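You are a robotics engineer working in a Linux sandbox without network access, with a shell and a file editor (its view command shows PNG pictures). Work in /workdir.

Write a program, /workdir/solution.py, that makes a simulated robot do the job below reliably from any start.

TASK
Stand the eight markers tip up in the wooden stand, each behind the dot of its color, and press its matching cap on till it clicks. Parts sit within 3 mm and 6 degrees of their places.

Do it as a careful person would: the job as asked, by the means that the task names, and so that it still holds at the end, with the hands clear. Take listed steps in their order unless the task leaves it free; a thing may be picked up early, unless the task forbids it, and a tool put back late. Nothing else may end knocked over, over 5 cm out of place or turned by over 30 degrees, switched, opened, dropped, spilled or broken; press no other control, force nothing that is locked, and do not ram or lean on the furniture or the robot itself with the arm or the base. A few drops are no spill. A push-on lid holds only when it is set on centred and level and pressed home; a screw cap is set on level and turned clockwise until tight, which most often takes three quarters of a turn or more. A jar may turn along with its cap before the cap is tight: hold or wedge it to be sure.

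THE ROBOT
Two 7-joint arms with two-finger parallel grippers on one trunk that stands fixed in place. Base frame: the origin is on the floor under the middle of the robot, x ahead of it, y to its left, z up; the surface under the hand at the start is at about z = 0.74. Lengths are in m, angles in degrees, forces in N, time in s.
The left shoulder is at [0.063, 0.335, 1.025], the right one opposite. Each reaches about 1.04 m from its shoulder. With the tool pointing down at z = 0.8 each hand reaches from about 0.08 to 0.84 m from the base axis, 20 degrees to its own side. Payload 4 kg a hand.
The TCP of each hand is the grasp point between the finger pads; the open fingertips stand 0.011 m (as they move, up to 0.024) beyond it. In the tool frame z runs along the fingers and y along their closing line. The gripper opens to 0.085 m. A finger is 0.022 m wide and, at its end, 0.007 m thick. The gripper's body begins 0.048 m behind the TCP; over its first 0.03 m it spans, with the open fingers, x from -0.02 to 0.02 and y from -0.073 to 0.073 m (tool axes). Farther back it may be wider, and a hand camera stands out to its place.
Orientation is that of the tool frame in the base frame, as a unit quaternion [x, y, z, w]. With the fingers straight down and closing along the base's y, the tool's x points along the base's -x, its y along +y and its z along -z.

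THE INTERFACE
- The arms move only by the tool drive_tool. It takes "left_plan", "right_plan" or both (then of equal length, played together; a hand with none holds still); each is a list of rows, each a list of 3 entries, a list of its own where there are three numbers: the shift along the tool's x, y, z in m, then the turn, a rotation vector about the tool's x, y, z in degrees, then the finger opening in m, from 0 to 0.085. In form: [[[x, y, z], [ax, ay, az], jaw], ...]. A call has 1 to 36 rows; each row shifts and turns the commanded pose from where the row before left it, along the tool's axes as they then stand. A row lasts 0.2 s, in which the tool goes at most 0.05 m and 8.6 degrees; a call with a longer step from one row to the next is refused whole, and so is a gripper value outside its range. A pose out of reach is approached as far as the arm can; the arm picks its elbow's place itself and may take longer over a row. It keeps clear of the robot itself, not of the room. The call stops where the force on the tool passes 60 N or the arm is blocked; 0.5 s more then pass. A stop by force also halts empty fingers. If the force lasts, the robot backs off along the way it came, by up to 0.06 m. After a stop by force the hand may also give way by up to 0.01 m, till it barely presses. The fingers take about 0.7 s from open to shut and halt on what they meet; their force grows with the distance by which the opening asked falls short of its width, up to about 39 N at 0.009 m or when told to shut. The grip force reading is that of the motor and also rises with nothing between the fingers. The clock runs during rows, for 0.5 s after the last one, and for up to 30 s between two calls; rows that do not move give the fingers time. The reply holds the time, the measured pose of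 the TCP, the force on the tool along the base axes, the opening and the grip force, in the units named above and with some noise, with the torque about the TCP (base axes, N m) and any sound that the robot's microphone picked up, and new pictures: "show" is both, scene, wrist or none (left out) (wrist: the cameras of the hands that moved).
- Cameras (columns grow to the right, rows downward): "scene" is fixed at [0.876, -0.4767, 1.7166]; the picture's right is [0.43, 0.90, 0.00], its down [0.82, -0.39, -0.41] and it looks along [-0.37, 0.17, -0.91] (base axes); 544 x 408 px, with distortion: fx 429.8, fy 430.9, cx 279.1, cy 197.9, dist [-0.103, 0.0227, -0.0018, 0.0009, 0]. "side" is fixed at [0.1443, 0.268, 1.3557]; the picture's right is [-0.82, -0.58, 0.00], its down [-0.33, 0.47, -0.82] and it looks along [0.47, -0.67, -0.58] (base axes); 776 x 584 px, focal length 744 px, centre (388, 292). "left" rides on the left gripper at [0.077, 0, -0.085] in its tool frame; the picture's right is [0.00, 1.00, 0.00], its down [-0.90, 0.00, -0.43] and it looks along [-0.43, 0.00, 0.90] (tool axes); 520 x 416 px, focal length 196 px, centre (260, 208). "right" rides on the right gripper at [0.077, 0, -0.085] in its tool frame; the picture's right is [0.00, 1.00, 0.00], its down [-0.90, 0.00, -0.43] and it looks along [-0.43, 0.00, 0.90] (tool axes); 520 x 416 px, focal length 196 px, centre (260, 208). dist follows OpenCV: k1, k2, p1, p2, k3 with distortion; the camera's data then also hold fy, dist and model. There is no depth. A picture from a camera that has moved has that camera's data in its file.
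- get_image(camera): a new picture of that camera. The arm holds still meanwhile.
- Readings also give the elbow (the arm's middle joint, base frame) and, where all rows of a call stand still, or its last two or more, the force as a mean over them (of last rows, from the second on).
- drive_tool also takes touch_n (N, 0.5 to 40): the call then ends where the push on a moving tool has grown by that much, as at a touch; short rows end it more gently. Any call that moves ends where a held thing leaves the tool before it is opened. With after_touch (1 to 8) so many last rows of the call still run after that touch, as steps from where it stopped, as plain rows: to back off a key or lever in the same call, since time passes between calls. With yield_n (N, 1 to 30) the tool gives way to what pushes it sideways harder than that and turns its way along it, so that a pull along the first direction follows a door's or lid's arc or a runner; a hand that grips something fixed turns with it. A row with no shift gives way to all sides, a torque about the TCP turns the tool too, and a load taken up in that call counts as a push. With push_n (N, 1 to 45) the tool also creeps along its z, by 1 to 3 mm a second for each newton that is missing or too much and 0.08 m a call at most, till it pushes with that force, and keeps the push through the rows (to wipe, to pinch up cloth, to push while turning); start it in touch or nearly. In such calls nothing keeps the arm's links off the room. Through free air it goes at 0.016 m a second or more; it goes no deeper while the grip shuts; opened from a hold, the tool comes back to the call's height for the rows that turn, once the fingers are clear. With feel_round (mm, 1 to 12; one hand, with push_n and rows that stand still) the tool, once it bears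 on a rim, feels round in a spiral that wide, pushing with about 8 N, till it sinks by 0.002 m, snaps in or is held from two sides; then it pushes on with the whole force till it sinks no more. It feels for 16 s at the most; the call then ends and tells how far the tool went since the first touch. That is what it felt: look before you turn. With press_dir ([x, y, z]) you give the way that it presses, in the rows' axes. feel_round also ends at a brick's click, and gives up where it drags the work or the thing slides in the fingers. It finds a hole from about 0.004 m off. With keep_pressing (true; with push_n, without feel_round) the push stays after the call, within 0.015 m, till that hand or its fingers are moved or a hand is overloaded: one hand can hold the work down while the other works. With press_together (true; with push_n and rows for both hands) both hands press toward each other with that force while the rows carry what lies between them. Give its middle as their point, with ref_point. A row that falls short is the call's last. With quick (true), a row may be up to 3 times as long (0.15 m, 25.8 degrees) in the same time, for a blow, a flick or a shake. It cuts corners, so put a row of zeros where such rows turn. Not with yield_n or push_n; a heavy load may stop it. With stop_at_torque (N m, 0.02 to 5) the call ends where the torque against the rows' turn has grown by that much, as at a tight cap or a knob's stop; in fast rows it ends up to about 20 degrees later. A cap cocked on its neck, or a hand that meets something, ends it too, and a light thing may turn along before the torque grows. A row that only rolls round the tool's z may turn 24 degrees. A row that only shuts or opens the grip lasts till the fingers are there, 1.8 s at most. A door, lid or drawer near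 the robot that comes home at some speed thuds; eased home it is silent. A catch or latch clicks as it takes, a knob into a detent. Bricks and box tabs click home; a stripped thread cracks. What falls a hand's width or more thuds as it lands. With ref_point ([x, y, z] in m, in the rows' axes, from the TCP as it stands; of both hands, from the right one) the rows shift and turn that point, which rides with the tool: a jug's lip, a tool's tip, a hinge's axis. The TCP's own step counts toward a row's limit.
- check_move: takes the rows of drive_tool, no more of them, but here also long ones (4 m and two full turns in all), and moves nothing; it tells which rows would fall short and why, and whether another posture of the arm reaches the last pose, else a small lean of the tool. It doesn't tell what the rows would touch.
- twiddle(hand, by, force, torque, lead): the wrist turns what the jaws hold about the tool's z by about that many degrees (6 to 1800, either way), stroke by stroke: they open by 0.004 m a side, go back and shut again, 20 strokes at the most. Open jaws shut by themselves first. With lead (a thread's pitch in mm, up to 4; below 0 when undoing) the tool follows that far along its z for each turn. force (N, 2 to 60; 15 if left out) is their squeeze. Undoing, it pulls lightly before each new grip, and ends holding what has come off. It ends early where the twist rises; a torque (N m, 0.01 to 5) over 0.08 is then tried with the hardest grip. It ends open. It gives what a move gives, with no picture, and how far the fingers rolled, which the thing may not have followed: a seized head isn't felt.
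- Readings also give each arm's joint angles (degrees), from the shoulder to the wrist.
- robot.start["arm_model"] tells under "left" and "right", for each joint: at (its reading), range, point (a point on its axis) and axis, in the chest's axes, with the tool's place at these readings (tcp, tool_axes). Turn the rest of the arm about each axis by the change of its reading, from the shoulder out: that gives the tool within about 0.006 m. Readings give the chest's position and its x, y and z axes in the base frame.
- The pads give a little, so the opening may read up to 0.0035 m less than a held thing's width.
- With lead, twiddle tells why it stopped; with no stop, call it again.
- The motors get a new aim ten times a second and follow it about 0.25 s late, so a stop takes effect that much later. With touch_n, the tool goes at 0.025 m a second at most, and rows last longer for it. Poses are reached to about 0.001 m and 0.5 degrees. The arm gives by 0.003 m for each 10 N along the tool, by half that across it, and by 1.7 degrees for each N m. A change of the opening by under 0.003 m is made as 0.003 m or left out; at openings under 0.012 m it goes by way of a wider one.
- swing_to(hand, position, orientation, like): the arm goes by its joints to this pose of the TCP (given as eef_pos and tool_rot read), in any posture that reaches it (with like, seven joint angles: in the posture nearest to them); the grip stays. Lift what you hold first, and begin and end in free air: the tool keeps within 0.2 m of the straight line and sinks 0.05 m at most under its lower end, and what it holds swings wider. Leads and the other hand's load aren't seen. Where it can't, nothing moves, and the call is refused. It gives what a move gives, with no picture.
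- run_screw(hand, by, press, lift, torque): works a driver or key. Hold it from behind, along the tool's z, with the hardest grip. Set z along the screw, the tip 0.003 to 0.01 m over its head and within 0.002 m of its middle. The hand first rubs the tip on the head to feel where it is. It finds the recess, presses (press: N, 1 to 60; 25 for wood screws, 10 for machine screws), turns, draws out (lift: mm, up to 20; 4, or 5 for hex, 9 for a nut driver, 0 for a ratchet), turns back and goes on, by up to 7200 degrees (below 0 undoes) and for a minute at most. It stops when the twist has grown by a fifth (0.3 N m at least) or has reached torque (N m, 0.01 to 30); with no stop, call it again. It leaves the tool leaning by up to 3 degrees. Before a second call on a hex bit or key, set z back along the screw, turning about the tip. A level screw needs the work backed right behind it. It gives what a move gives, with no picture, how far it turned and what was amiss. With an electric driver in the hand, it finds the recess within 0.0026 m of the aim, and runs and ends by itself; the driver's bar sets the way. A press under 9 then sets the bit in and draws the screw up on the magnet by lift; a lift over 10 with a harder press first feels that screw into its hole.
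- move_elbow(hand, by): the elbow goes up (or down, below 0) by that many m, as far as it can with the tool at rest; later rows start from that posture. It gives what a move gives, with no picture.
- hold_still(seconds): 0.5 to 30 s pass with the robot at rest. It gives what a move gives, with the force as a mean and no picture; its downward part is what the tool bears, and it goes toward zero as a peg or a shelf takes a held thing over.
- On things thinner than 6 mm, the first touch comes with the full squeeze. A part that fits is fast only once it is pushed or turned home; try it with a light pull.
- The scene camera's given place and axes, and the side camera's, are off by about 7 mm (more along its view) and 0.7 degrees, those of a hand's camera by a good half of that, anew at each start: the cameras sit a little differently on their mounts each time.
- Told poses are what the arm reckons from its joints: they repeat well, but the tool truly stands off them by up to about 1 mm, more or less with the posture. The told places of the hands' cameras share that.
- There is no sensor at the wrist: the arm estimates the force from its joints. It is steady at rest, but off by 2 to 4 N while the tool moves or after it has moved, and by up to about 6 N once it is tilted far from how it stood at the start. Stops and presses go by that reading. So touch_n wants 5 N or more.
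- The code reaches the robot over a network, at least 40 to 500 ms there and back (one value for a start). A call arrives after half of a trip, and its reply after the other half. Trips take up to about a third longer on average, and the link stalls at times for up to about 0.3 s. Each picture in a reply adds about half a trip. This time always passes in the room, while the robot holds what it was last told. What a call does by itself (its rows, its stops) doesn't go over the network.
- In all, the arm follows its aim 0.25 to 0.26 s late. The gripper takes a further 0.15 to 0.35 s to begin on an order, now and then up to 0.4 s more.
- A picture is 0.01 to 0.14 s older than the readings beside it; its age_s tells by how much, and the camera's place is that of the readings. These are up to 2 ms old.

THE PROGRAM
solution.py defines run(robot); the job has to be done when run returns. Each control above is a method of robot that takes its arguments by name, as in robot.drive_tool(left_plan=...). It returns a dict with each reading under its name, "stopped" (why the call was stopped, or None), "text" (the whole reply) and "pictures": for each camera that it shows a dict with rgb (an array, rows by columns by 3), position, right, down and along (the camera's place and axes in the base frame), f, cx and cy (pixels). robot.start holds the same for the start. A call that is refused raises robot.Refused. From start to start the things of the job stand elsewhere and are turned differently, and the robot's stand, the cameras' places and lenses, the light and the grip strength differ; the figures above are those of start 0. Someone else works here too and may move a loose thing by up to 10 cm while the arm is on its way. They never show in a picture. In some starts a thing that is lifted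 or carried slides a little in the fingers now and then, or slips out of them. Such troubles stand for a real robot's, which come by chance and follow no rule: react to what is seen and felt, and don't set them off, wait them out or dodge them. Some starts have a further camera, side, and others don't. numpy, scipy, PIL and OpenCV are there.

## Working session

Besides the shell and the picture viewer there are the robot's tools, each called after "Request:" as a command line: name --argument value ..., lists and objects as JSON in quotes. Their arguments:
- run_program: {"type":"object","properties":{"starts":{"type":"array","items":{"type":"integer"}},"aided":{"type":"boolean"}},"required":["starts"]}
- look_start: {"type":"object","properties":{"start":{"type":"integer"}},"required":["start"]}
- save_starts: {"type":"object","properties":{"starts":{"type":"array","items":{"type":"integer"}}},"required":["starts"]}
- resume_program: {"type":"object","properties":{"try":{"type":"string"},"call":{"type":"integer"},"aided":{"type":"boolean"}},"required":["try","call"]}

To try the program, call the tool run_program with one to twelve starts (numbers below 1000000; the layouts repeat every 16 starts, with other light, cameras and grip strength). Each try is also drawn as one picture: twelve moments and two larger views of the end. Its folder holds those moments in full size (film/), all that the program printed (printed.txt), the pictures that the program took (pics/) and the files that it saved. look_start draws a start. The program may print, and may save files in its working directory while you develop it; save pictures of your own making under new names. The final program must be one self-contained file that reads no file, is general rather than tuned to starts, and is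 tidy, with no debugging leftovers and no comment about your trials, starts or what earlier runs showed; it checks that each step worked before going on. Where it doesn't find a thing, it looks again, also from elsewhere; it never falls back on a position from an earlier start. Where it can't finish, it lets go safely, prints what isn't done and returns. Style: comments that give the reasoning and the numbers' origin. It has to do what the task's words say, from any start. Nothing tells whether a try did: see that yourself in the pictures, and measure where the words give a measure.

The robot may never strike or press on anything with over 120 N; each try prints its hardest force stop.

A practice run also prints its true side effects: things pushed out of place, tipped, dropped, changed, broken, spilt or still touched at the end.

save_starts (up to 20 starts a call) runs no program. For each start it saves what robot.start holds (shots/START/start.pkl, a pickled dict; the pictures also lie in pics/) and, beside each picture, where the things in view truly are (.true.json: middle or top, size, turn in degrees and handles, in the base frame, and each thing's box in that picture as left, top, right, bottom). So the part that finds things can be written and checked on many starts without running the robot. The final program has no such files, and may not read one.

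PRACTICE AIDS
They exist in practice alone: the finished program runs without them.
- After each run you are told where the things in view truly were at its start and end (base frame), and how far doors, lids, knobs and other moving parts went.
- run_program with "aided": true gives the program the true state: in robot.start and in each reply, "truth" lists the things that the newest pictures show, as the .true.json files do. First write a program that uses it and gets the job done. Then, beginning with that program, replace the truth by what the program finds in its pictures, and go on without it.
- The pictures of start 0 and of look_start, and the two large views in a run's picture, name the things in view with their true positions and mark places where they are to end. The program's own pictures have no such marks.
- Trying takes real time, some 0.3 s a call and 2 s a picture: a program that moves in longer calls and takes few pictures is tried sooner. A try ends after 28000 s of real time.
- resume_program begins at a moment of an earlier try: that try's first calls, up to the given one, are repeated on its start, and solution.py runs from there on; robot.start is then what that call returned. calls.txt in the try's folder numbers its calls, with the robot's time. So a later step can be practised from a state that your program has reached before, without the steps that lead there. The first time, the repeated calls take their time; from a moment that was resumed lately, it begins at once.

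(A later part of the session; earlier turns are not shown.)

```bash
cd /workdir && cat build.sh && wc -l src/*.py && cat src/p1.py
```

```text
#!/bin/sh
# build.sh [final]
cd /workdir; cat src/p1.py src/p2.py src/p3.py src/p4.py > src/all.py
if [ "$1" = final ]; then cp src/all.py solution.py; else cat src/all.py src/dbg.py $1 > solution.py; fi
python3 -m py_compile solution.py && rm -rf __pycache__ && wc -l src/all.py
  1496 src/all.py
    78 src/dbg.py
   450 src/p1.py
   328 src/p2.py
   185 src/p3.py
   534 src/p4.py
  3071 total
"""Stand eight markers tip up in their stand and press the matching caps on.

The right arm does the work and sees through the camera on its gripper. Every step is
"look, act, check", so a thing that was moved or lost is simply looked for again.

A marker lies flat, and the table keeps a level hand from it. So it is taken from above, laid
on a free spot, taken again with the hand leaning 45 degrees one way, and stands upright once
the hand leans 45 degrees the other way. A lying cap is stood on its mouth in the same manner.

Lengths are in m, angles in degrees, forces in N; MM marks numbers given in millimetres.
"""
import collections
import functools
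import itertools
from dataclasses import dataclass, replace

import cv2
import numpy as np
from scipy.optimize import linear_sum_assignment
from scipy.spatial.transform import Rotation

MM = 0.001
X, Y, UP = np.eye(3)

# ---------------------------------------------------------------- the parts
# All sizes are measured on the parts, in close pictures and between the jaws.
TABLE_Z = 0.74                          # as given; refined by the stand's measured height
STAND_HALF = np.array([32, 152]) * MM   # half the width and half the length of the block
STAND_HEIGHT = 32 * MM
HOLE_ROW, DOT_ROW = 8 * MM, -17 * MM    # the two rows, off the block's centre line
SLOTS = (np.arange(8) - 3.5) * 36 * MM  # places along the rows
HOLE_RADIUS, DOT_RADIUS = 8.25 * MM, 7.8 * MM
HOLE_DEPTH = 26 * MM
HALF_LENGTH = {'marker': 61 * MM, 'cap': 19 * MM}
RADIUS = {'marker': 8 * MM, 'cap': 9 * MM}
NECK_RADIUS = 5.5 * MM
CAP_SEAT = 53 * MM                      # from a marker's middle to that of its cap, pressed home
# A marker's bands from its rear to its tip: from, to (off the middle), radius, is it white.
BANDS = [(-61 * MM, -46.7 * MM, 7.8 * MM, False), (-46.7 * MM, -20.4 * MM, 8 * MM, True),
         (-20.4 * MM, 11.2 * MM, 7.8 * MM, False), (11.2 * MM, 34.4 * MM, 8 * MM, True),
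         (37 * MM, 48 * MM, NECK_RADIUS, False)]

# The paints as a camera shows them once the brightest white reads WHITE in all channels.
WHITE = 222
PAINTS = {'red': (177, 44, 38), 'orange': (193, 92, 26), 'yellow': (200, 166, 17),
          'green': (45, 127, 58), 'blue': (40, 70, 153), 'purple': (101, 56, 140),
          'brown': (83, 54, 40), 'black': (41, 38, 36)}
WOOD = (205, 178, 134)
# Upright sides catch the wood's warm glow, and yellow burns out where it faces the lamp.
OTHER_LOOKS = {'white': (128, 122, 106), 'black': (38, 30, 19), 'yellow': (222, 226, 122)}


def unit(v):
    return v / np.maximum(np.linalg.norm(v, axis=-1, keepdims=True), 1e-12)


def level(heading):
    """The level direction with this heading."""
    return np.array([np.cos(np.radians(heading)), np.sin(np.radians(heading)), 0.0])


def heading_of(v):
    return np.degrees(np.arctan2(v[1], v[0]))


def plan_axes(direction):
    """As columns: a level direction, and the one to its left."""
    return np.transpose([direction, np.cross(UP, direction)])


def angle_between(a, b):
    return np.degrees(np.arccos(np.clip(a @ b, -1, 1)))


@dataclass
class Thing:
    """A marker or cap: its middle, and its axis toward the end that has to be up.
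    The stand: the middle of its top, and the direction from the dots to the holes."""
    kind: str
    colour: str
    pos: np.ndarray
    axis: np.ndarray
    quality: float = 0.0                # share of its outline that the pictures confirmed
    sunk: float = 0.0                   # how much of it is hidden in a hole

    def at(self, along, across=0.0):
        """Points along the axis and (for level things) to the left of it."""
        return (self.pos + np.multiply.outer(along, self.axis)
                + np.multiply.outer(across, np.cross(UP, self.axis)))

    def carried(self, origin, axes):
        """The same thing in the base frame, if so far it was given in this frame."""
        return replace(self, pos=origin + axes @ self.pos, axis=axes @ self.axis)

    def seen_from(self, origin, axes):
        return replace(self, pos=(self.pos - origin) @ axes, axis=self.axis @ axes)

    @property
    def lying(self):
        return abs(self.axis[2]) < 0.7


# ---------------------------------------------------------------- colours and pictures
class Palette:
    """Tells how much a pixel looks like each paint, under this light and in this camera."""
    LEVELS = 44                         # steps of the look-up table, about the size of the grain
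    LOW, HIGH = np.log(25), np.log(330)  # logarithms turn shade into a shift; 25 damps dark grain

    def __init__(self, pictures):
        # Nothing on the table reflects more blue than white paint and paper do, and most of
        # what the camera sees past the fingers is the table itself.
        pixels = np.vstack([cv2.blur(p, (3, 3))[:220].reshape(-1, 3) for p in pictures])
        low, high = np.percentile(pixels[:, 2], [98.5, 99.7])
        white = np.median(pixels[(pixels[:, 2] >= low) & (pixels[:, 2] <= high)], axis=0)
        self.gain = (WHITE / white).astype(np.float32)
        self.table = np.median(pixels, axis=0) * self.gain
        # name, colour, least and most light on it (as linear factors), most gloss.
        # The warm paints change their hue in strong light, as their red reaches the camera's limit.
        looks = [(name, rgb, 0.3 if name == 'brown' else 0.15, 3.5 if rgb[0] > 150 else 1.7, 0.05)
                 for name, rgb in PAINTS.items()]
        looks += [(name, rgb, 0.5, 1.2, 0) for name, rgb in OTHER_LOOKS.items()]
        looks += [('white', (WHITE,) * 3, 0.3, 1.4, 0), ('wood', WOOD, 0.4, 1.7, 0.05),
                  ('table', self.table, 0.3, 1.5, 0)]
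        steps = np.linspace(self.LOW, self.HIGH, self.LEVELS)
        grid = np.stack(np.meshgrid(steps, steps, steps, indexing='ij'), -1).reshape(-1, 3)
        gaps = {}
        for name, rgb, least, most, gloss in looks:
            light, sheen = np.meshgrid(np.geomspace(least, most, 20), np.linspace(0, 1, 5) ** 2)
            linear = light.reshape(-1, 1) * ((np.array(rgb) / 255) ** 2.2
                                             + gloss * sheen.reshape(-1, 1))
            shades = np.log(255 * np.minimum(linear ** (1 / 2.2), self.gain) + 25)
            gap = ((shades ** 2).sum(1) - 2 * grid @ shades.T).min(1) + (grid ** 2).sum(1)
            gaps[name] = np.minimum(gap, gaps.get(name, gap))
        nearest = np.min(list(gaps.values()), axis=0)
        self.tables = {name: np.exp(-(gap - nearest) / 0.012 - nearest / 0.12).astype(np.float32)
                       for name, gap in gaps.items()}

    def like(self, rgb, name):
        """0 to 1 for each of these raw pixels."""
        place = (np.log(np.maximum(rgb, 0) * self.gain + 25) - self.LOW) / (self.HIGH - self.LOW)
        r, g, b = np.moveaxis(np.rint(np.minimum(place, 1) * (self.LEVELS - 1)).astype(int), -1, 0)
        return self.tables[name][(r * self.LEVELS + g) * self.LEVELS + b]


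def finger_length(opening):
    """How far the fingertips stand beyond the TCP: they swing on an arc, from 24 mm when
    nearly shut to 11 mm when wide open."""
    return np.interp(opening, [0.03, 0.04, 0.06, 0.085], [24, 22, 18.5, 11]) * MM


def tool_pose(reply, hand='right'):
    return np.array(reply[hand + '_eef_pos']), Rotation.from_quat(reply[hand + '_tool_rot']).as_matrix()


class View:
    """One picture of the right hand's camera, taken at rest."""

    def __init__(self, reply, mount):
        picture = reply['pictures']['right']
        self.rgb = np.asarray(picture['rgb'], np.float32)
        self.focal = picture['f']
        self.centre = np.array([picture['cx'], picture['cy']]) - 0.5    # pixel centres are whole
        told = np.stack([picture['right'], picture['down'], picture['along']], axis=1)
        self.told = np.array(picture['position']), Rotation.from_matrix(told).as_matrix()
        self.tool = tool_pose(reply)
        self.opening = reply['right_gripper_width']
        self.load = []                  # what the hand holds
        self.remount(mount)

    def remount(self, mount):
        """mount: the shift and turn (rad) by which the camera sits off its told place."""
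        self.origin = self.told[0] + self.told[1] @ mount[:3]
        self.axes = self.told[1] @ Rotation.from_rotvec(mount[3:]).as_matrix()

    def project(self, points):
        local = (points - self.origin) @ self.axes
        return self.centre + self.focal * local[..., :2] / np.maximum(local[..., 2:], 1e-4)

    def sample(self, pixels, image=None, how=cv2.INTER_LINEAR):
        pixels = np.clip(pixels, -9, 9999).astype(np.float32)
        return cv2.remap(self.rgb if image is None else image, pixels, None, how)

    def clear(self, covers=(), margin=3):
        """The mask of the pixels that the hand, its load and these markers and caps leave free."""
        tips = [[11 * MM, side * self.opening / 2, finger_length(self.opening)] for side in (-1, 1)]
        (left, top), (right, _) = self.project(self.tool[0] + np.array(tips) @ self.tool[1].T)
        rows, columns = np.indices(self.rgb.shape[:2])
        outward = np.maximum(left - columns, columns - right)
        # A fingertip is 18 px wide; from there its links slope away to the picture's corners.
        # The palm fills the picture from 100 rows below the tips.
        hand = (outward > -margin) & (rows > top - margin + 0.6 * np.maximum(outward - 18, 0))
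        mask = np.uint8(~hand & (rows < top + 100))
        for thing in [*covers, *self.load]:
            balls = thing.at(np.linspace(thing.sunk - HALF_LENGTH[thing.kind], HALF_LENGTH[thing.kind], 13))
            for ball, pixel in zip(balls, self.project(balls)):
                depth = (ball - self.origin) @ self.axes[:, 2]
                if depth > 0.02:
                    size = 1.3 * RADIUS[thing.kind] * self.focal * np.linalg.norm(ball - self.origin)
                    cv2.circle(mask, np.rint(pixel).astype(int).tolist(), int(size / depth ** 2) + 1, 0, -1)
        mask[:2] = mask[:, :2] = mask[:, -2:] = 0
        return mask

    def shows(self, points, mask):
        return self.sample(self.project(points).reshape(1, -1, 2), mask, cv2.INTER_NEAREST)[0] > 0


# ---------------------------------------------------------------- fitting outlines to edges
def stand_outline(stand):
    """Pieces of outline: points, tangents, directions away from the paint, the paint."""
    left = np.cross(UP, stand.axis)
    ring = np.array([level(a) for a in range(0, 360, 24)])
    pieces = [(middle + radius * ring, np.cross(UP, ring), -ring, 'wood')
              for row, radius in ((HOLE_ROW, HOLE_RADIUS), (DOT_ROW, DOT_RADIUS))
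              for middle in stand.at(row, SLOTS)]
    for side in (-1, 1):
        pieces.append((stand.at(side * STAND_HALF[0], np.linspace(-0.95, 0.95, 24) * STAND_HALF[1]),
                       left, side * stand.axis, 'wood'))
        pieces.append((stand.at(np.linspace(-0.8, 0.8, 8) * STAND_HALF[0], side * STAND_HALF[1]),
                       stand.axis, side * left, 'wood'))
    return pieces


def round_outline(thing, eye):
    """The same for a marker or cap, as seen from eye."""
    axis, half, radius = thing.axis, HALF_LENGTH[thing.kind], RADIUS[thing.kind]
    height = (eye - thing.pos) @ axis
    offset = eye - thing.at(height)
    front = unit(offset + 1e-9)
    grazing = np.arccos(min(1.0, radius / max(np.linalg.norm(offset), 1e-6)))

    def radial(angles):
        return np.outer(np.cos(angles), front) + np.outer(np.sin(angles), np.cross(axis, front))

    def sides(start, end, r, paint):
        places = np.arange(start + 3 * MM, end - 2 * MM, 4 * MM)
        return [(thing.at(places) + r * out, axis, out, paint)
                for out in radial([-grazing, grazing]) if grazing > 0.8]

    def border(place, r, way, spread):
        out = radial(np.linspace(-spread, spread, 7) * grazing)
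        return thing.at(place) + r * out, np.cross(axis, out), way * axis, thing.colour

    def rim(way, rounding):
        # An end that faces the eye shows its far arc against the background, else its near one.
        start, end = (grazing, 2 * np.pi - grazing) if way * height > half else (-grazing, grazing)
        out = radial(np.linspace(start, end, 2 + int(3.3 * (end - start)))[1:-1])
        points = thing.at(way * (half - rounding)) + (radius - 0.7 * MM) * out
        return points, np.cross(axis, out), out + way * axis, thing.colour

    if thing.kind == 'cap':
        return sides(-half, half, radius - 0.7 * MM, thing.colour) + [rim(-1, 0.4 * MM), rim(1, 0.4 * MM)]
    pieces = [] if thing.sunk else [rim(-1, 1.3 * MM)]
    for start, end, r, white in BANDS:
        pieces += sides(max(start, thing.sunk - half), end, r, 'white' if white else thing.colour)
        if white and start > thing.sunk - half:
            pieces.append(border(start, r, 1, 0.6))
    pieces.append(border(BANDS[2][0], radius, -1, 0.6))
    # Seen from behind, the shoulder hides the foot of the neck.
    shoulder, neck = BANDS[3][1], BANDS[4][0]
    pieces.append(border(neck, NECK_RADIUS, -1, 0.35) if height > neck + 0.1 else border(shoulder, radius, -1, 0.35))
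    return pieces


def outline(thing, eye):
    pieces = stand_outline(thing) if thing.kind == 'stand' else round_outline(thing, eye)
    return (*(np.vstack([np.broadcast_to(p[k], p[0].shape) for p in pieces]) for k in range(3)),
            np.array([p[3] for p in pieces for _ in p[0]]))


def find_edges(thing, view, mask, palette, reach):
    """Seeks each visible point of the outline within reach (px) along its normal. Returns the
    points, their normals, how far off the edges lie, and how well these suit the paint."""
    points, tangents, outward, paints = outline(thing, view.origin)
    keep = view.shows(points, mask)
    if not keep.any():
        return np.zeros((0, 3)), np.zeros((0, 2)), np.zeros(0), np.zeros(0)
    points, tangents, outward, paints = points[keep], tangents[keep], outward[keep], paints[keep]
    pixels = view.project(points)
    normals = unit(view.project(points + 1e-4 * tangents) - pixels)[:, ::-1] * [1, -1]
    normals *= np.sign(((view.project(points + 1e-4 * outward) - pixels) * normals).sum(1))[:, None]
    # Profiles in half pixels. An edge is a peak of the colour's slope; of several, that one
    # counts which has the paint 2 px inside it and something else 2 px outside.
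    steps = np.arange(-2 * reach - 4, 2 * reach + 5) / 2
    profile = view.sample(pixels[:, None] + steps[:, None] * normals[:, None], how=cv2.INTER_CUBIC)
    like = np.zeros(profile.shape[:2])
    for paint in set(paints):
        like[paints == paint] = palette.like(profile[paints == paint], paint)
    slope = np.linalg.norm(profile[:, 3:] + profile[:, 2:-1] - profile[:, 1:-2] - profile[:, :-3], axis=-1)
    slope = (slope[:, 1:] + slope[:, :-1]) / 2
    before, here, after = slope[:, 1:-3], slope[:, 2:-2], slope[:, 3:-1]
    # Shade alone tells the stand's top from its sides, and a dark part from shadows and racks.
    light = np.abs(profile).sum(-1) + 30
    expected = 1.0 * np.isin(paints, ['black', 'brown']) - (paints == 'wood')
    rise = np.log(light[:, 8:] / light[:, :-8]) * expected[:, None]
    suits = like[:, :-8] * np.maximum(1 - like[:, 8:], rise > 0.2)
    peak = (here >= before) & (here > after) & (here > 12)
    best = np.arange(len(points)), (peak * np.sqrt(here) * (0.1 + suits)).argmax(1)
    bend = np.minimum(before[best] - 2 * here[best] + after[best], -1e-6)
    off = steps[4:-4][best[1]] + np.clip(0.25 * (before[best] - after[best]) / bend, -0.25, 0.25)
    return points, normals, off, peak[best] * (0.1 + 0.9 * suits[best])


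def shifts(*vectors):
    """Freedoms for a fit. Each is as long as the error that is to be expected along it."""
    return [np.r_[v, 0, 0, 0] for v in vectors]


def turns(*vectors):
    return [np.r_[0, 0, 0, np.radians(v)] for v in vectors]


def fit(thing, views, palette, freedoms, covers=(), reach=8, scrap=1 / 3, mount=None):
    """Moves the thing along its freedoms till its outline lies on the pictures' edges. Less than
    a scrap of the outline proves little, however well it fits, and lowers the quality.
    If mount is given, it is refined too, in place."""
    own = np.array(freedoms)
    # A hand's camera is said to sit some 4 mm and 0.4 degrees off its told place.
    slack = np.zeros((0, 6)) if mount is None else np.diag([4 * MM] * 3 + [np.radians(0.4)] * 3)
    moved = np.zeros(len(own) + len(slack))
    masks = [view.clear(covers, 3 if mount is None else 14) for view in views]
    for span in [reach, reach, (reach + 2) // 2, (reach + 2) // 2, min(reach, 3), 2, 2]:
        rows, offs, weights = [], [], []
        for view, mask in zip(views, masks):
            points, normals, off, suits = find_edges(thing, view, mask, palette, span)
            speeds = [f[:3] + np.cross(f[3:], points - thing.pos) for f in own]
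            speeds += [-view.axes @ f[:3] - np.cross(view.axes @ f[3:], points - view.origin) for f in slack]
            pixels = view.project(points)
            rows.append(np.transpose([((view.project(points + 1e-3 * s) - pixels) * normals).sum(1) * 1e3
                                      for s in speeds]))
            offs.append(off)
            weights.append(suits)
        rows, offs, weights = np.vstack(rows), np.concatenate(offs), np.concatenate(weights)
        if len(offs) < 8:
            return replace(thing, quality=0.0)
        step = np.zeros(len(moved))
        for scale in np.geomspace(span, max(0.4, span / 6), 6):   # ever stricter with outliers
            weighted = rows.T * weights / (1 + ((offs - rows @ step) / scale) ** 2)
            step = np.linalg.solve(weighted @ rows + np.eye(len(step)), weighted @ offs - moved)
        moved += step
        twist = step[:len(own)] @ own
        thing = replace(thing, pos=thing.pos + twist[:3], axis=Rotation.from_rotvec(twist[3:]).apply(thing.axis))
        if mount is not None:
            mount += step[len(own):] @ slack
            for view in views:
                view.remount(mount)
    wanted = max(len(offs), scrap * len(outline(thing, views[0].origin)[0]))
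    return replace(thing, quality=float(weights @ (abs(offs - rows @ step) < 1.0) / wanted))


# ---------------------------------------------------------------- searching the table
class Chart:
    """The views, laid out on a level plane as seen from above. Each cell is taken from the
    view that looks at it most steeply."""
    CELL = 2 * MM

    def __init__(self, views, palette, height, corners, covers=(), margin=3):
        self.palette, self.height, self.low = palette, height, np.array(corners[0][:2])
        xs, ys = (np.arange(corners[0][k], corners[1][k], self.CELL) for k in range(2))
        self.points = np.stack(np.meshgrid(xs, ys, [height]), axis=-1)[:, :, 0]
        self.rgb = np.zeros(self.points.shape, np.float32)
        steepest = np.zeros(self.points.shape[:2])
        for view in views:
            pixels = view.project(self.points)
            steep = unit(view.origin - self.points)[..., 2]
            steep *= view.sample(pixels, view.clear(covers, margin), cv2.INTER_NEAREST)
            better = steep > steepest
            self.rgb[better], steepest[better] = view.sample(pixels)[better], steep[better]
        self.seen = steepest > 0

    def like(self, name, blur=3 * MM):
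        """The map of a paint; where nothing was seen, it is undecided."""
        like = np.where(self.seen, self.palette.like(self.rgb, name), np.float32(0.25))
        return cv2.GaussianBlur(like, (0, 0), blur / self.CELL)

    def best_places(self, probes, headings, count):
        """probes: (map, along, across) of a pattern. Returns up to count separate places with
        their direction, where the maps under the probes are highest together."""
        logs = {id(p[0]): np.log(np.maximum(p[0], 0) + 0.1) for p in probes}  # 0.1 forgives a miss
        border = int(max(np.hypot(p[1], p[2]) for p in probes) / self.CELL) + 2
        logs = {key: np.pad(log, border, constant_values=-1.5) for key, log in logs.items()}
        rows, columns = self.seen.shape
        top, turn = np.full((rows, columns), -np.inf), np.zeros((rows, columns))
        for heading in headings:
            total = np.zeros((rows, columns), np.float32)
            for layer, along, across in probes:
                dx, dy, _ = (along * level(heading) + across * level(heading + 90)) / self.CELL
                column, row = border + round(dx), border + round(dy)
                total += logs[id(layer)][row:row + rows, column:column + columns]
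            turn[total > top] = heading
            top = np.maximum(top, total)
        places = []
        for _ in range(count):
            cell = np.unravel_index(top.argmax(), top.shape)
            places.append((self.points[cell], level(turn[cell])))
            top[np.linalg.norm(self.points - self.points[cell], axis=-1) < 20 * MM] = -np.inf
        return places

    def stands(self):
        wood = self.like('wood', 2 * MM)
        other = 1 - wood
        probes = [(other, row, slot) for row in (HOLE_ROW, DOT_ROW) for slot in SLOTS]
        probes += [(wood, row, slot) for row in (HOLE_ROW, DOT_ROW) for slot in SLOTS[1:] - 18 * MM]
        probes += [(wood, 24 * MM, slot) for slot in SLOTS]
        probes += [(wood, row, end) for row in (-22 * MM, 22 * MM) for end in (-0.144, 0.144)]
        return [Thing('stand', 'wood', pos, axis) for pos, axis in self.best_places(probes, range(0, 360, 2), 2)]

    def markers(self, colour):
        paint, white = self.like(colour, 2 * MM), self.like('white', 2 * MM)
        probes = [(paint, s * MM, 0) for s in (-54, -13, -4, 5, 43)]
        probes += [(white, s * MM, 0) for s in (-40, -27, 19, 29)]
        other = 1 - white
        probes += [(other, s * MM, side * 14 * MM) for s in (-33, 24) for side in (-1, 1)]
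        # The white bands look alike from both ends, about a point 6 mm behind the middle.
        return [Thing('marker', colour, pos + (way - 1) * 6 * MM * axis, way * axis)
                for pos, axis in self.best_places(probes, range(0, 360, 4), 2) for way in (1, -1)]

    def cap_spots(self, colour):
        """Blots of this colour and of a cap's size, with bare table around them."""
        paint, table = self.like(colour, 4 * MM), self.like('table')
        probes = [(paint, 0, 0)] * 6 + [(table, *level(a)[:2] * 27 * MM) for a in range(0, 360, 45)]
        return [pos for pos, _ in self.best_places(probes, [0], 3)]

    def sheets(self):
        """The lower edges (two points each) of the big white sheets that lean on easels."""
        logs = np.log(cv2.blur(self.rgb, (3, 3)) * self.palette.gain + 25)
        tint, table = logs - logs.mean(-1, keepdims=True), np.log(self.palette.table + 25)
        paper = np.linalg.norm(tint, axis=-1) < np.linalg.norm(tint - table + table.mean(), axis=-1)
        paper = np.uint8(self.wider(paper & self.seen & (self.like('white') > 0.4), 8 * MM))
        edges = []
        for contour in cv2.findContours(paper, cv2.RETR_EXTERNAL, cv2.CHAIN_APPROX_SIMPLE)[0]:
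            if cv2.contourArea(contour) * self.CELL ** 2 < 0.01:    # less than 10 by 10 cm
                continue
            corners = cv2.approxPolyDP(cv2.convexHull(contour), 3, True)[:, 0] * self.CELL + self.low
            # The hull runs anticlockwise, so its edge toward the robot is the one running to -y.
            start, end = max(zip(corners, np.roll(corners, -1, axis=0)), key=lambda e: e[0][1] - e[1][1])
            edges.append((np.r_[start, self.height], np.r_[end, self.height]))
        return edges

    def wider(self, mask, width):
        """The mask without what is narrower than this."""
        return cv2.morphologyEx(np.uint8(mask), cv2.MORPH_OPEN, np.ones((round(width / self.CELL),) * 2, np.uint8)) > 0

    def distances(self, mask):
        """From each cell to the nearest cell of the mask."""
        return cv2.distanceTransform(np.uint8(~mask), cv2.DIST_L2, 5) * self.CELL

    def read(self, layer, points):
        cells = np.rint((points[..., :2] - self.low) / self.CELL).astype(int)
        cells = np.clip(cells, 0, np.array(layer.shape[::-1]) - 1)
        return layer[cells[..., 1], cells[..., 0]]
```

```bash
cd /workdir && cat src/p2.py
```

```text
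# ---------------------------------------------------------------- the hand and what it may hit
SHOULDER = np.array([0.063, -0.335, 1.025])
UPPER_ARM, FOREARM, HAND = 0.42, 0.314, 0.31    # from the arm's model: to the elbow, wrist and TCP
WRIST_REACH = 0.285, 0.715              # from the shoulder, short of the elbow's two ends
OPEN = 32 * MM                          # to take a part: 7 mm to spare on either side
AJAR = 26 * MM                          # to let go of it between its neighbours
ROOMY, TIGHT = 7 * MM, 1.5 * MM         # the clearance that is sought, and the least accepted


@dataclass
class Pose:
    """A pose of the TCP. With all angles 0 the fingers point down and the camera is on the
    robot's side. lean swings the fingertips toward the heading yaw, tilt to its left. yaw is
    never wrapped, so that the last joint is turned the way that it can go."""
    pos: np.ndarray
    yaw: float
    lean: float = 0.0
    tilt: float = 0.0

    @property
    def angles(self):
        return np.array([self.yaw, self.lean, self.tilt], float)

    @property
    def axes(self):
        return Rotation.from_euler('ZXY', [self.yaw, self.tilt, 180 - self.lean], degrees=True).as_matrix()

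    def moved(self, shift):
        return replace(self, pos=self.pos + shift)

    def at_height(self, z):
        return self.moved((z - self.pos[2]) * UP)

    def placing(self, local, target):
        """The same bearing, with this point of the tool frame on the target."""
        return replace(self, pos=target - self.axes @ local)

    def toward(self, goal, step, turn=7.0):
        """The poses from here (left out) to the goal, at most step and turn apart."""
        change = goal.angles - self.angles
        count = int(max(np.linalg.norm(goal.pos - self.pos) / step, np.linalg.norm(change) / turn)) + 1
        return [Pose(self.pos + share * (goal.pos - self.pos), *(self.angles + share * change))
                for share in np.arange(1, count + 1) / count]

    @property
    def wrist(self):
        return self.pos - HAND * self.axes[:, 2] - SHOULDER

    def reachable(self):
        # The last joint reads about -155 + yaw - 0.8 * (the arm's heading), and ends at +-175.
        return (WRIST_REACH[0] < np.linalg.norm(self.wrist) < WRIST_REACH[1]
                and abs(self.yaw - 155 - 0.8 * heading_of(self.wrist)) < 160)

    def within_reach(self):
        """The pose, drawn toward the middle of the arm's range as far as need be."""
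        way = np.array([0.5, SHOULDER[1], self.pos[2]]) - self.pos
        poses = (self.moved(share * way) for share in np.linspace(0, 1, 41))
        return next((pose for pose in poses if pose.reachable()), self)

    def bend(self):
        """The least angle between forearm and hand, wherever the elbow is. Near 0 the wrist may
        flip over, and the last joint then ends at other headings."""
        span = np.linalg.norm(self.wrist)
        slant = np.arccos((FOREARM ** 2 + span ** 2 - UPPER_ARM ** 2) / (2 * FOREARM * span))
        return angle_between(self.wrist / span, self.axes[:, 2]) - np.degrees(slant)


def through(stops, step, turn=7.0):
    return [pose for start, end in zip(stops, stops[1:]) for pose in start.toward(end, step, turn)]


def block(low, high, step):
    lines = [np.linspace(a, b, 2 + int(abs(b - a) / step)) for a, b in zip(low, high)]
    return np.stack(np.meshgrid(*lines), axis=-1).reshape(-1, 3)


def drum(radius, start, end, step):
    ring = np.array([radius * level(a) for a in np.arange(0, 360, np.degrees(step / radius))])
    return np.vstack([ring + z * UP for z in np.linspace(start, end, 2 + int(abs(end - start) / step))])


@functools.lru_cache
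def hand_points(opening):
    """Points on the two pads and on the rest of the hand, in the tool frame. The sizes (mm) are
    the given ones and, farther back, read from pictures of the hand."""
    inner, tip = opening / 2 / MM, finger_length(opening) / MM
    pad = np.vstack([block((-11, inner, tip - back), (11, inner + 7 + back / 6, tip - back), 6)
                     for back in np.linspace(0, 38, 7)])
    depths = np.linspace(tip - 42, -100, 11)
    widths = np.interp(depths, [-100, -70, tip - 46, tip - 38], [45, 62 + inner / 4, inner + 30, inner + 13])
    links = np.vstack([block((-18, inner, z), (18, y, z), 12) for z, y in zip(depths, widths)])
    rest = np.vstack([links, links * [1, -1, 1], drum(38, -50, -260, 14), drum(55, -260, -360, 25),
                      block((-55, -20, -120), (-30, 20, -85), 12),     # the plug
                      block((65, -13, -115), (95, 13, -85), 10),       # the camera
                      block((30, -45, -168), (75, 45, -120), 16)])     # its mount
    return np.vstack([pad, pad * [1, -1, 1]]) * MM, rest * MM


class Room:
    """Everything that stands on the table, as rounded boxes and as patches (chart, distances to
    the patch, its height). All of it is solid down to the table, so a hand that comes straight
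    down is nowhere tighter than at its goal."""

    def __init__(self, table, things, sheets, patches):
        self.table, self.patches = table, patches
        boxes = []
        for thing in things:
            across = np.cross(UP, thing.axis) if thing.lying else np.cross(thing.axis, Y)
            axes = np.array([thing.axis, unit(across), np.cross(thing.axis, unit(across))])
            if thing.kind == 'stand':
                boxes.append((thing.pos - STAND_HEIGHT / 2 * UP, axes, np.r_[STAND_HALF, STAND_HEIGHT / 2], 0))
            else:
                boxes.append((thing.pos, axes, (HALF_LENGTH[thing.kind] - 6 * MM) * X, RADIUS[thing.kind]))
        for start, end in sheets:
            # A sheet is 0.3 m long and leans back by some 30 degrees; it's taken as steeper.
            along = unit(end - start)
            back = np.cross(UP, along)
            rise = np.sin(np.radians(25)) * back + np.cos(np.radians(25)) * UP
            behind = np.cross(rise, along)
            boxes.append(((start + end) / 2 + 0.15 * rise + 0.05 * behind, np.array([along, rise, behind]),
                          [np.linalg.norm(end - start) / 2, 0.15, 0.05], 0))
        self.boxes = boxes

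    def distance(self, points):
        least = 1.0
        for chart, distances, height in self.patches:
            above = np.maximum(points[:, 2] - self.table - height, 0)
            least = min(least, np.hypot(chart.read(distances, points), above).min())
        for centre, axes, half, rounding in self.boxes:
            beyond = np.abs((points - centre) @ axes.T) - half
            least = min(least, (np.linalg.norm(np.maximum(beyond, 0), axis=1)
                                + np.minimum(beyond.max(1), 0)).min() - rounding)
        return least

    def clearance(self, pose, opening, held=None):
        """How near the hand and its load come to anything. The pads are known well and have to
        work close to the table; the rest of the hand is given 3 mm more."""
        pads, rest = (pose.pos + points @ pose.axes.T for points in hand_points(round(opening, 3)))
        if pads[:, 2].min() < self.table + 0.5 * MM:
            return -1.0
        least = min(self.distance(pads), self.distance(rest) - 3 * MM, rest[:, 2].min() - self.table - 3 * MM)
        if held:
            spine = held.carried(pose.pos, pose.axes).at(np.linspace(-1, 1, 12) * HALF_LENGTH[held.kind])
            least = min(least, self.distance(spine) - RADIUS[held.kind])
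        return least


def lowest(pose, opening, held=None):
    """The height of the lowest point of the hand and its load."""
    points = list(hand_points(round(opening, 3)))
    if held:
        points.append(held.at(np.array([-1, 1]) * HALF_LENGTH[held.kind]) - RADIUS[held.kind] * pose.axes[2])
    return pose.pos[2] + (np.vstack(points) @ pose.axes[2]).min()


def lean_for(held, elevation):
    """The lean that makes a held thing point so many degrees above the hand's heading."""
    return (elevation - np.degrees(np.arctan2(-held.axis[2], -held.axis[0])) + 180) % 360 - 180


def corner_point(lean, depth):
    """Where the axis of a lying thing crosses the pads (22 mm wide, ending 24 mm beyond the TCP)
    when their lowest corner is depth below it: the middle of that line."""
    x = 6.4 * MM * lean / 45
    drop = (11 * MM - abs(x)) * abs(np.sin(np.radians(lean)))
    return np.array([x, 0, 24 * MM - (depth - drop) / np.cos(np.radians(lean))])


def same_headings(heading):
    return [yaw for yaw in heading % 360 + np.array([-360, 0, 360]) if -70 < yaw < 370]


@dataclass
class Grip:
    """A way to take a thing, in its own terms, so that it can follow a corrected sighting."""
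    yaw: float                          # for a lying thing: about its heading, or the opposite
    lean: float
    pad: np.ndarray                     # the point of the tool frame ...
    along: float                        # ... that comes to this place on the thing's axis
    cost: float

    def pose(self, thing):
        yaw = self.yaw
        if thing.lying:
            yaw += (heading_of(thing.axis) - yaw + 90) % 180 - 90
        return Pose(thing.pos, yaw, self.lean).placing(self.pad, thing.at(self.along))


def grips_for(thing, may_turn):
    """All ways to take the thing. Those that let it be turned upright (if may_turn) cost least,
    then those with little lean. A unit of cost is worth about 10 degrees of lean."""
    depth = RADIUS[thing.kind] - 1.5 * MM       # the pads stay 1.5 mm off the table
    # A marker is held at its centre of mass. A cap is held near its closed end, so that its
    # mouth stands clear of the pads.
    along = -3 * MM if thing.kind == 'marker' else 6 * MM
    yaws = range(-30, 346, 15)
    if thing.lying:
        heading = heading_of(thing.axis)
        grips = [Grip(yaw, -45, corner_point(-45, depth), along, -6) for yaw in same_headings(heading) if may_turn]
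        slides = (0, -8 * MM, 8 * MM) if thing.kind == 'marker' else (-along,)
        return grips + [Grip(yaw, lean, corner_point(lean, depth), along + slide, abs(lean) / 10 + abs(slide) * 50)
                        for yaw in same_headings(heading) + same_headings(heading + 180)
                        for lean in (0, 10, -10, 20, -20, 30, -30, 40, -40) for slide in slides]
    if thing.kind == 'marker':
        return [Grip(yaw, 45, corner_point(-45, depth), along, 0) for yaw in yaws]
    # From above the pads cover the upper half of a cap.
    upper = 10 * MM * np.sign(thing.axis[2])
    grips = [Grip(yaw, lean, 14 * MM * UP, upper, abs(lean) / 10)
             for yaw in yaws for lean in (0, 10, -10, 20, -20, 30, -30)]
    if thing.axis[2] < 0:                       # mouth up: to be laid down first
        grips += [Grip(yaw, -45, corner_point(45, depth), -3 * MM, -6) for yaw in yaws]
    return grips


# ---------------------------------------------------------------- the arm
class Setback(Exception):
    """A step didn't go as planned. Looking again may mend it."""


class Arm:
    """The right arm. Each call starts from the measured pose, so errors don't add up."""
    GUARD = 8                           # a touch: above the 2 to 4 N of error in the force reading

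    def __init__(self, robot):
        self.robot, self.reply = robot, robot.start
        self.jaw, self.yaw = 0.085, 0.0
        self.clicked = False

    @property
    def pose(self):
        pos, axes = tool_pose(self.reply)
        yaw, tilt, pitch = Rotation.from_matrix(axes).as_euler('ZXY', degrees=True)
        return Pose(pos, self.yaw + (yaw - self.yaw + 180) % 360 - 180, (360 - pitch) % 360 - 180, tilt)

    @property
    def width(self):
        return self.reply['right_gripper_width']

    @property
    def holding(self):
        return self.jaw == 0 and 11 * MM < self.width < 22 * MM

    @property
    def push(self):
        return self.reply['right_contact_force'][2]

    @property
    def flipped(self):
        return self.reply['right_joint angles'][5] < 0

    def rows(self, path):
        return [[(a.axes.T @ (b.pos - a.pos)).tolist(),
                 Rotation.from_matrix(a.axes.T @ b.axes).as_rotvec(degrees=True).tolist(), self.jaw]
                for a, b in zip([self.pose] + path, path)]

    def drive(self, rows, **options):
        self.reply = self.robot.drive_tool(right_plan=rows, **options)
        heard = self.reply['text'].partition('heard')[2].partition('\n')[0]
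        self.clicked |= 'snap' in heard or 'click' in heard

    def follow(self, path, **options):
        """Goes along the poses, one a row. Returns whether it got through without a stop."""
        rows = self.rows(path)
        for first in range(0, len(rows), 36):
            self.drive(rows[first:first + 36], **options)
            self.yaw = path[min(first + 35, len(path) - 1)].yaw
            if self.reply['stopped']:
                # Of the yaws along the way, that one was reached which matches the reading.
                self.yaw = min(path[first:first + 36], key=lambda p: np.linalg.norm(p.axes - self.pose.axes)).yaw
                return False
        return True

    def is_at(self, goal, slack=4 * MM):
        pose = self.pose
        return np.linalg.norm(pose.pos - goal.pos) < slack and abs(pose.angles - goal.angles).max() < 500 * slack

    def can_follow(self, path):
        sparse = path[::-(len(path) // 30 + 1)][::-1]
        return 'fall short' not in self.robot.check_move(right_plan=self.rows(sparse))['text']

    def settle_at(self, goal):
        """Makes up for the millimetre by which a move misses its goal."""
        for _ in range(3):
            if self.is_at(goal, 0.6 * MM):
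                break
            self.follow(self.pose.toward(goal, 10 * MM, 3))

    def shift(self, by, step=10 * MM):
        return self.follow(self.pose.toward(self.pose.moved(by), step))

    def lower_to(self, goal, gently=6 * MM):
        """Goes down to the goal, feeling for a touch; the last bit in small steps, since a stop
        takes a quarter of a second. Returns how far above the goal it ended."""
        near = goal.moved(gently * UP)
        path = self.pose.toward(near, 5 * MM) if self.pose.pos[2] > near.pos[2] else []
        self.follow(path + (path[-1] if path else self.pose).toward(goal, 1.5 * MM), touch_n=self.GUARD)
        return self.pose.pos[2] - goal.pos[2]

    def press(self, most):
        """Pushes down till a click is heard, the force is reached or the fingers slide, and then
        takes the push off. The arm gives about 0.6 mm for each newton, so a step adds 5 N."""
        top, sent, sunk = self.pose.pos[2], 0, 0
        while not self.clicked and self.push < most and sunk < 8 * MM and sent < most * 0.9 * MM:
            self.shift(-3 * MM * UP, 1.6 * MM)
            sent, sunk = sent + 3 * MM, top - self.pose.pos[2]
        self.shift((sent - sunk) * UP)

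    def set_jaw(self, opening):
        self.jaw = opening
        self.drive([[[0, 0, 0], [0, 0, 0], opening]])

    def snapshot(self):
        self.drive([[[0, 0, 0], [0, 0, 0], self.jaw]], show='wrist')
        return self.reply

    def swing(self, goal, joints):
        self.reply = self.robot.swing_to(hand='right', position=goal.pos.tolist(), like=joints,
                                         orientation=Rotation.from_matrix(goal.axes).as_quat().tolist())
        self.yaw = goal.yaw

    def park_left(self):
        """The left hand starts over the work. It waits out of the way, beside its shoulder."""
        pos, axes = tool_pose(self.reply, 'left')
        way = axes.T @ (np.array([0.33, 0.33, max(pos[2], 1.1)]) - pos)
        count = int(np.linalg.norm(way) / 0.04) + 1
        self.reply = self.robot.drive_tool(left_plan=[[(way / count).tolist(), [0, 0, 0], 0.085]] * count)
```

```bash
cd /workdir && cat src/p3.py
```

```text
# ---------------------------------------------------------------- what is where
AREA = (0.15, -0.95), (0.98, 0.20)      # the part of the table that the right arm can look at
GOOD = 0.55                             # a true fit confirms 0.7 to 0.95 of its outline, a false one under 0.5
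GLIMPSE = 0.08                          # the share of its outline that shows the stand to be still there
ON_TABLE = shifts(10 * MM * X, 10 * MM * Y)


def best_of(things):
    best = max(things, key=lambda thing: thing.quality, default=None)
    return best if best and best.quality > GOOD else None


class Scene:
    """What the robot knows of the table. Parts go by the key (kind, colour)."""

    def __init__(self, palette):
        self.palette = palette
        self.table = TABLE_Z
        self.stand = None
        self.slots = {}                 # colour: its place along the stand, as the dots tell
        self.loose = {}                 # key: the part as it was last seen
        self.placed = set()             # keys of the parts that are in their places
        self.sheets = []
        self.chart = self.to_anything = None
        self.racks, self.strangers = [], []     # as patches for the room

    def seat(self, kind, colour, stand=None):
        """The part as it will be in its place."""
        rise = HALF_LENGTH['marker'] - HOLE_DEPTH + (CAP_SEAT if kind == 'cap' else 0)
        pos = (stand or self.stand).at(HOLE_ROW, self.slots[colour]) + rise * UP
        return Thing(kind, colour, pos, UP, sunk=HOLE_DEPTH * (kind == 'marker'))

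    def standing(self, but=None):
        return [self.seat(*key) for key in self.placed if key[1] != but]

    def room(self, but=None, more=()):
        """The obstacles, without the part that the hand is meant to touch."""
        things = [self.seat(*key) for key in self.placed if key != but]
        things += [thing for key, thing in self.loose.items() if key != but]
        # The map can't tell a rack from the parts on it; those are taken from its level top.
        raised = but in self.loose and self.loose[but].lying and self.loose[but].pos[2] > self.table + 14 * MM
        things += list(more) + [self.stand] * bool(self.stand)
        return Room(self.table, things, self.sheets, self.strangers + ([] if raised else self.racks))

    # -- the stand
    def fit_stand(self, stand, views, **options):
        freedoms = ON_TABLE + turns(3 * UP) + shifts((1 if self.slots else 8) * MM * UP)
        if self.slots:
            stand = replace(stand, pos=np.r_[stand.pos[:2], self.table + STAND_HEIGHT])
        covers = [self.seat(*key, stand) for key in self.placed]
        stand = fit(stand, views, self.palette, freedoms, covers, **options)
        # The rows look alike when shifted by a place, but then the dots show other colours.
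        votes = 0.0
        for colour, slot in self.slots.items():
            likeness = self.dot_likeness(stand, slot, views, covers)
            votes += likeness.pop(colour) - max(likeness.values())
        return stand if votes > -0.5 else replace(stand, quality=0.0)

    def dot_likeness(self, stand, slot, views, covers=()):
        points = stand.at(DOT_ROW, slot) + 3 * MM * np.array([0 * X, X, Y, -X, -Y])
        pixels = np.vstack([view.sample(view.project(points)[None])[0][view.shows(points, view.clear(covers))]
                            for view in views])
        return {colour: self.palette.like(pixels, colour).mean() if len(pixels) else 0.0 for colour in PAINTS}

    def find_stand(self, views):
        """Looks where the stand was, and then everywhere. Returns it, or None."""
        stand = self.stand and best_of([self.fit_stand(self.stand, views, scrap=GLIMPSE)])
        if not stand:
            chart = Chart(views, self.palette, self.table + STAND_HEIGHT, AREA, margin=3 if self.slots else 14)
            stand = best_of([self.fit_stand(guess, views) for guess in chart.stands()])
        return stand

    def read_dots(self, views):
        likeness = [list(self.dot_likeness(self.stand, slot, views).values()) for slot in SLOTS]
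        places, colours = linear_sum_assignment(likeness, maximize=True)
        self.slots = {list(PAINTS)[c]: SLOTS[p] for p, c in zip(places, colours)}

    # -- markers and caps
    def fit_loose(self, thing, views):
        covers = self.standing()
        if not thing.lying:
            # A single picture can't tell a standing thing's height from its distance.
            freedoms = ON_TABLE + shifts(10 * MM * UP) * (thing.kind == 'marker')
        elif thing.kind == 'cap':
            freedoms = ON_TABLE + turns(30 * UP)
        else:
            freedoms = ON_TABLE + shifts(10 * MM * UP) + turns(10 * UP, 2 * np.cross(UP, thing.axis))
        thing = fit(thing, views, self.palette, freedoms, covers)
        rest = self.table + RADIUS[thing.kind]
        if thing.kind == 'marker' and thing.lying and thing.pos[2] < rest + 4 * MM:
            # It lies on the bare table, whose height is known better than a picture can tell.
            flat = replace(thing, pos=np.r_[thing.pos[:2], rest], axis=level(heading_of(thing.axis)))
            return best_of([fit(flat, views, self.palette, ON_TABLE + turns(5 * UP), covers, reach=4)]) or thing
        return thing

    def cap_guesses(self, colour, pos, floor):
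        lying = np.r_[pos[:2], floor + RADIUS['cap']]
        guesses = [Thing('cap', colour, lying, level(heading)) for heading in range(0, 180, 45)]
        if floor == self.table and not self.on_stand(pos):      # from above, a dot looks like a cap
            guesses.append(Thing('cap', colour, np.r_[pos[:2], floor + HALF_LENGTH['cap']], UP))
        return guesses

    def on_stand(self, points, margin=0.0):
        return (np.abs((points - self.stand.pos) @ plan_axes(self.stand.axis)) < STAND_HALF + margin).all(-1)

    def guesses(self, key, chart):
        """Batches of poses to try for a part: the usual ones, then those it may have fallen into."""
        kind, colour = key
        if kind == 'cap':
            spots = chart.cap_spots(colour)
            yield [guess for pos in spots for guess in self.cap_guesses(colour, pos, self.table)]
            yield [guess for pos in spots for height in (8 * MM, 20 * MM, STAND_HEIGHT)
                   for guess in self.cap_guesses(colour, pos, self.table + height)]
        else:
            yield chart.markers(colour)
            yield [replace(self.seat(kind, other), colour=colour) for other in self.slots
                   if (kind, other) not in self.placed]

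    def find(self, key, views, chart=None):
        """Looks where the part was, and then everywhere. Returns it, or None."""
        last = self.loose.get(key)
        if last:
            again = [last] + (self.cap_guesses(key[1], last.pos, self.table) if key[0] == 'cap' else [])
            fits = [self.fit_loose(guess, views) for guess in again]
            found = fits[0] if fits[0].quality > 0.7 else best_of(fits)
            if found and (key[0] == 'cap' or found.quality > min(0.65, last.quality - 0.1)):
                return found
        chart = chart or Chart(views, self.palette, self.table + 18 * MM, AREA, self.standing())
        for batch in self.guesses(key, chart):
            found = best_of([self.fit_loose(guess, views) for guess in batch])
            if found:
                return found
        return None

    def end_brightness(self, cap, view):
        """The darkest spot on the end that faces the camera, over the cap's side next to it.
        Even where light falls into the bore, some of it stays darker than a closed end."""
        way = np.sign((view.origin - cap.pos) @ cap.axis)
        front = unit(np.cross(cap.axis, np.cross(view.origin - cap.pos, cap.axis)) + 1e-9)
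        side = np.cross(cap.axis, front)
        disc = np.array([r * MM * level(a)[:2] for r in (1.5, 3, 4.5) for a in range(0, 360, 30)])
        face = cap.at(way * HALF_LENGTH['cap']) + disc @ [front, side]
        wall = cap.at(way * np.linspace(0, 14, 5) * MM) + 8 * MM * front
        face, wall = (view.sample(view.project(points)[None]).max(-1) for points in (face, wall))
        return face.min() / wall.mean()

    def is_seated(self, key, views):
        """Whether the pictures show the part upright in its place, within 3 mm. A cap may sit
        higher: whether it is home is told by its click."""
        seat = self.seat(*key)
        freedoms = shifts(0.7 * MM * X, 0.7 * MM * Y, 8 * MM * UP) + turns(1.5 * X, 1.5 * Y)
        seen = fit(seat, views, self.palette, freedoms, self.standing(but=key[1]))
        slack = [3 * MM, 3 * MM, 10 * MM if seat.kind == 'cap' else 3 * MM]
        return seen.quality > 0.42 and np.linalg.norm((seen.pos - seat.pos) / slack) < 1

    def find_sheets(self, views, margin=3):
        behind = (self.stand.pos[0], AREA[0][1]), AREA[1]
        self.sheets = Chart(views, self.palette, self.table, behind, self.standing(), margin).sheets() or self.sheets

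    def read_table(self, views, wanted):
        """Takes stock: the easels, the clutter, the bare table and the wanted parts."""
        chart = Chart(views, self.palette, self.table + 18 * MM, AREA, self.standing())
        for key in wanted:
            found = self.find(key, views, chart)
            if found:                   # if not, it may only be hidden
                self.loose[key] = found
        self.find_sheets(views)
        taken = chart.like('table', 2 * MM) < 0.4
        self.chart, self.to_anything = chart, chart.distances(taken)
        unknown = taken & chart.seen & ~self.on_stand(chart.points, 12 * MM)
        for start, end in self.sheets:
            along, back = np.moveaxis((chart.points - start) @ plan_axes(unit(end - start)), -1, 0)
            unknown &= (back < -15 * MM) | (along < -0.08) | (along > np.linalg.norm(end - start) + 0.08)
        # What is wider than any part is taken for a rack with markers in it, 26 mm high.
        self.racks = [(chart, chart.distances(chart.wider(unknown, 30 * MM)), 26 * MM)]
        if not self.strangers and len(self.loose) == 2 * len(PAINTS):
            # What stands apart from all the parts isn't ours, and may be as tall as a bottle.
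            # The patch that reaches the chart's near border is the floor.
            labels = cv2.connectedComponents(np.uint8(chart.wider(unknown, 12 * MM)))[1]
            apart = ~np.isin(labels, np.r_[0, labels[:, 0]])
            for thing in self.loose.values():
                apart &= np.linalg.norm(chart.points - thing.pos, axis=-1) > 0.085
            self.strangers = [(chart, chart.distances(apart), 0.15)]
```

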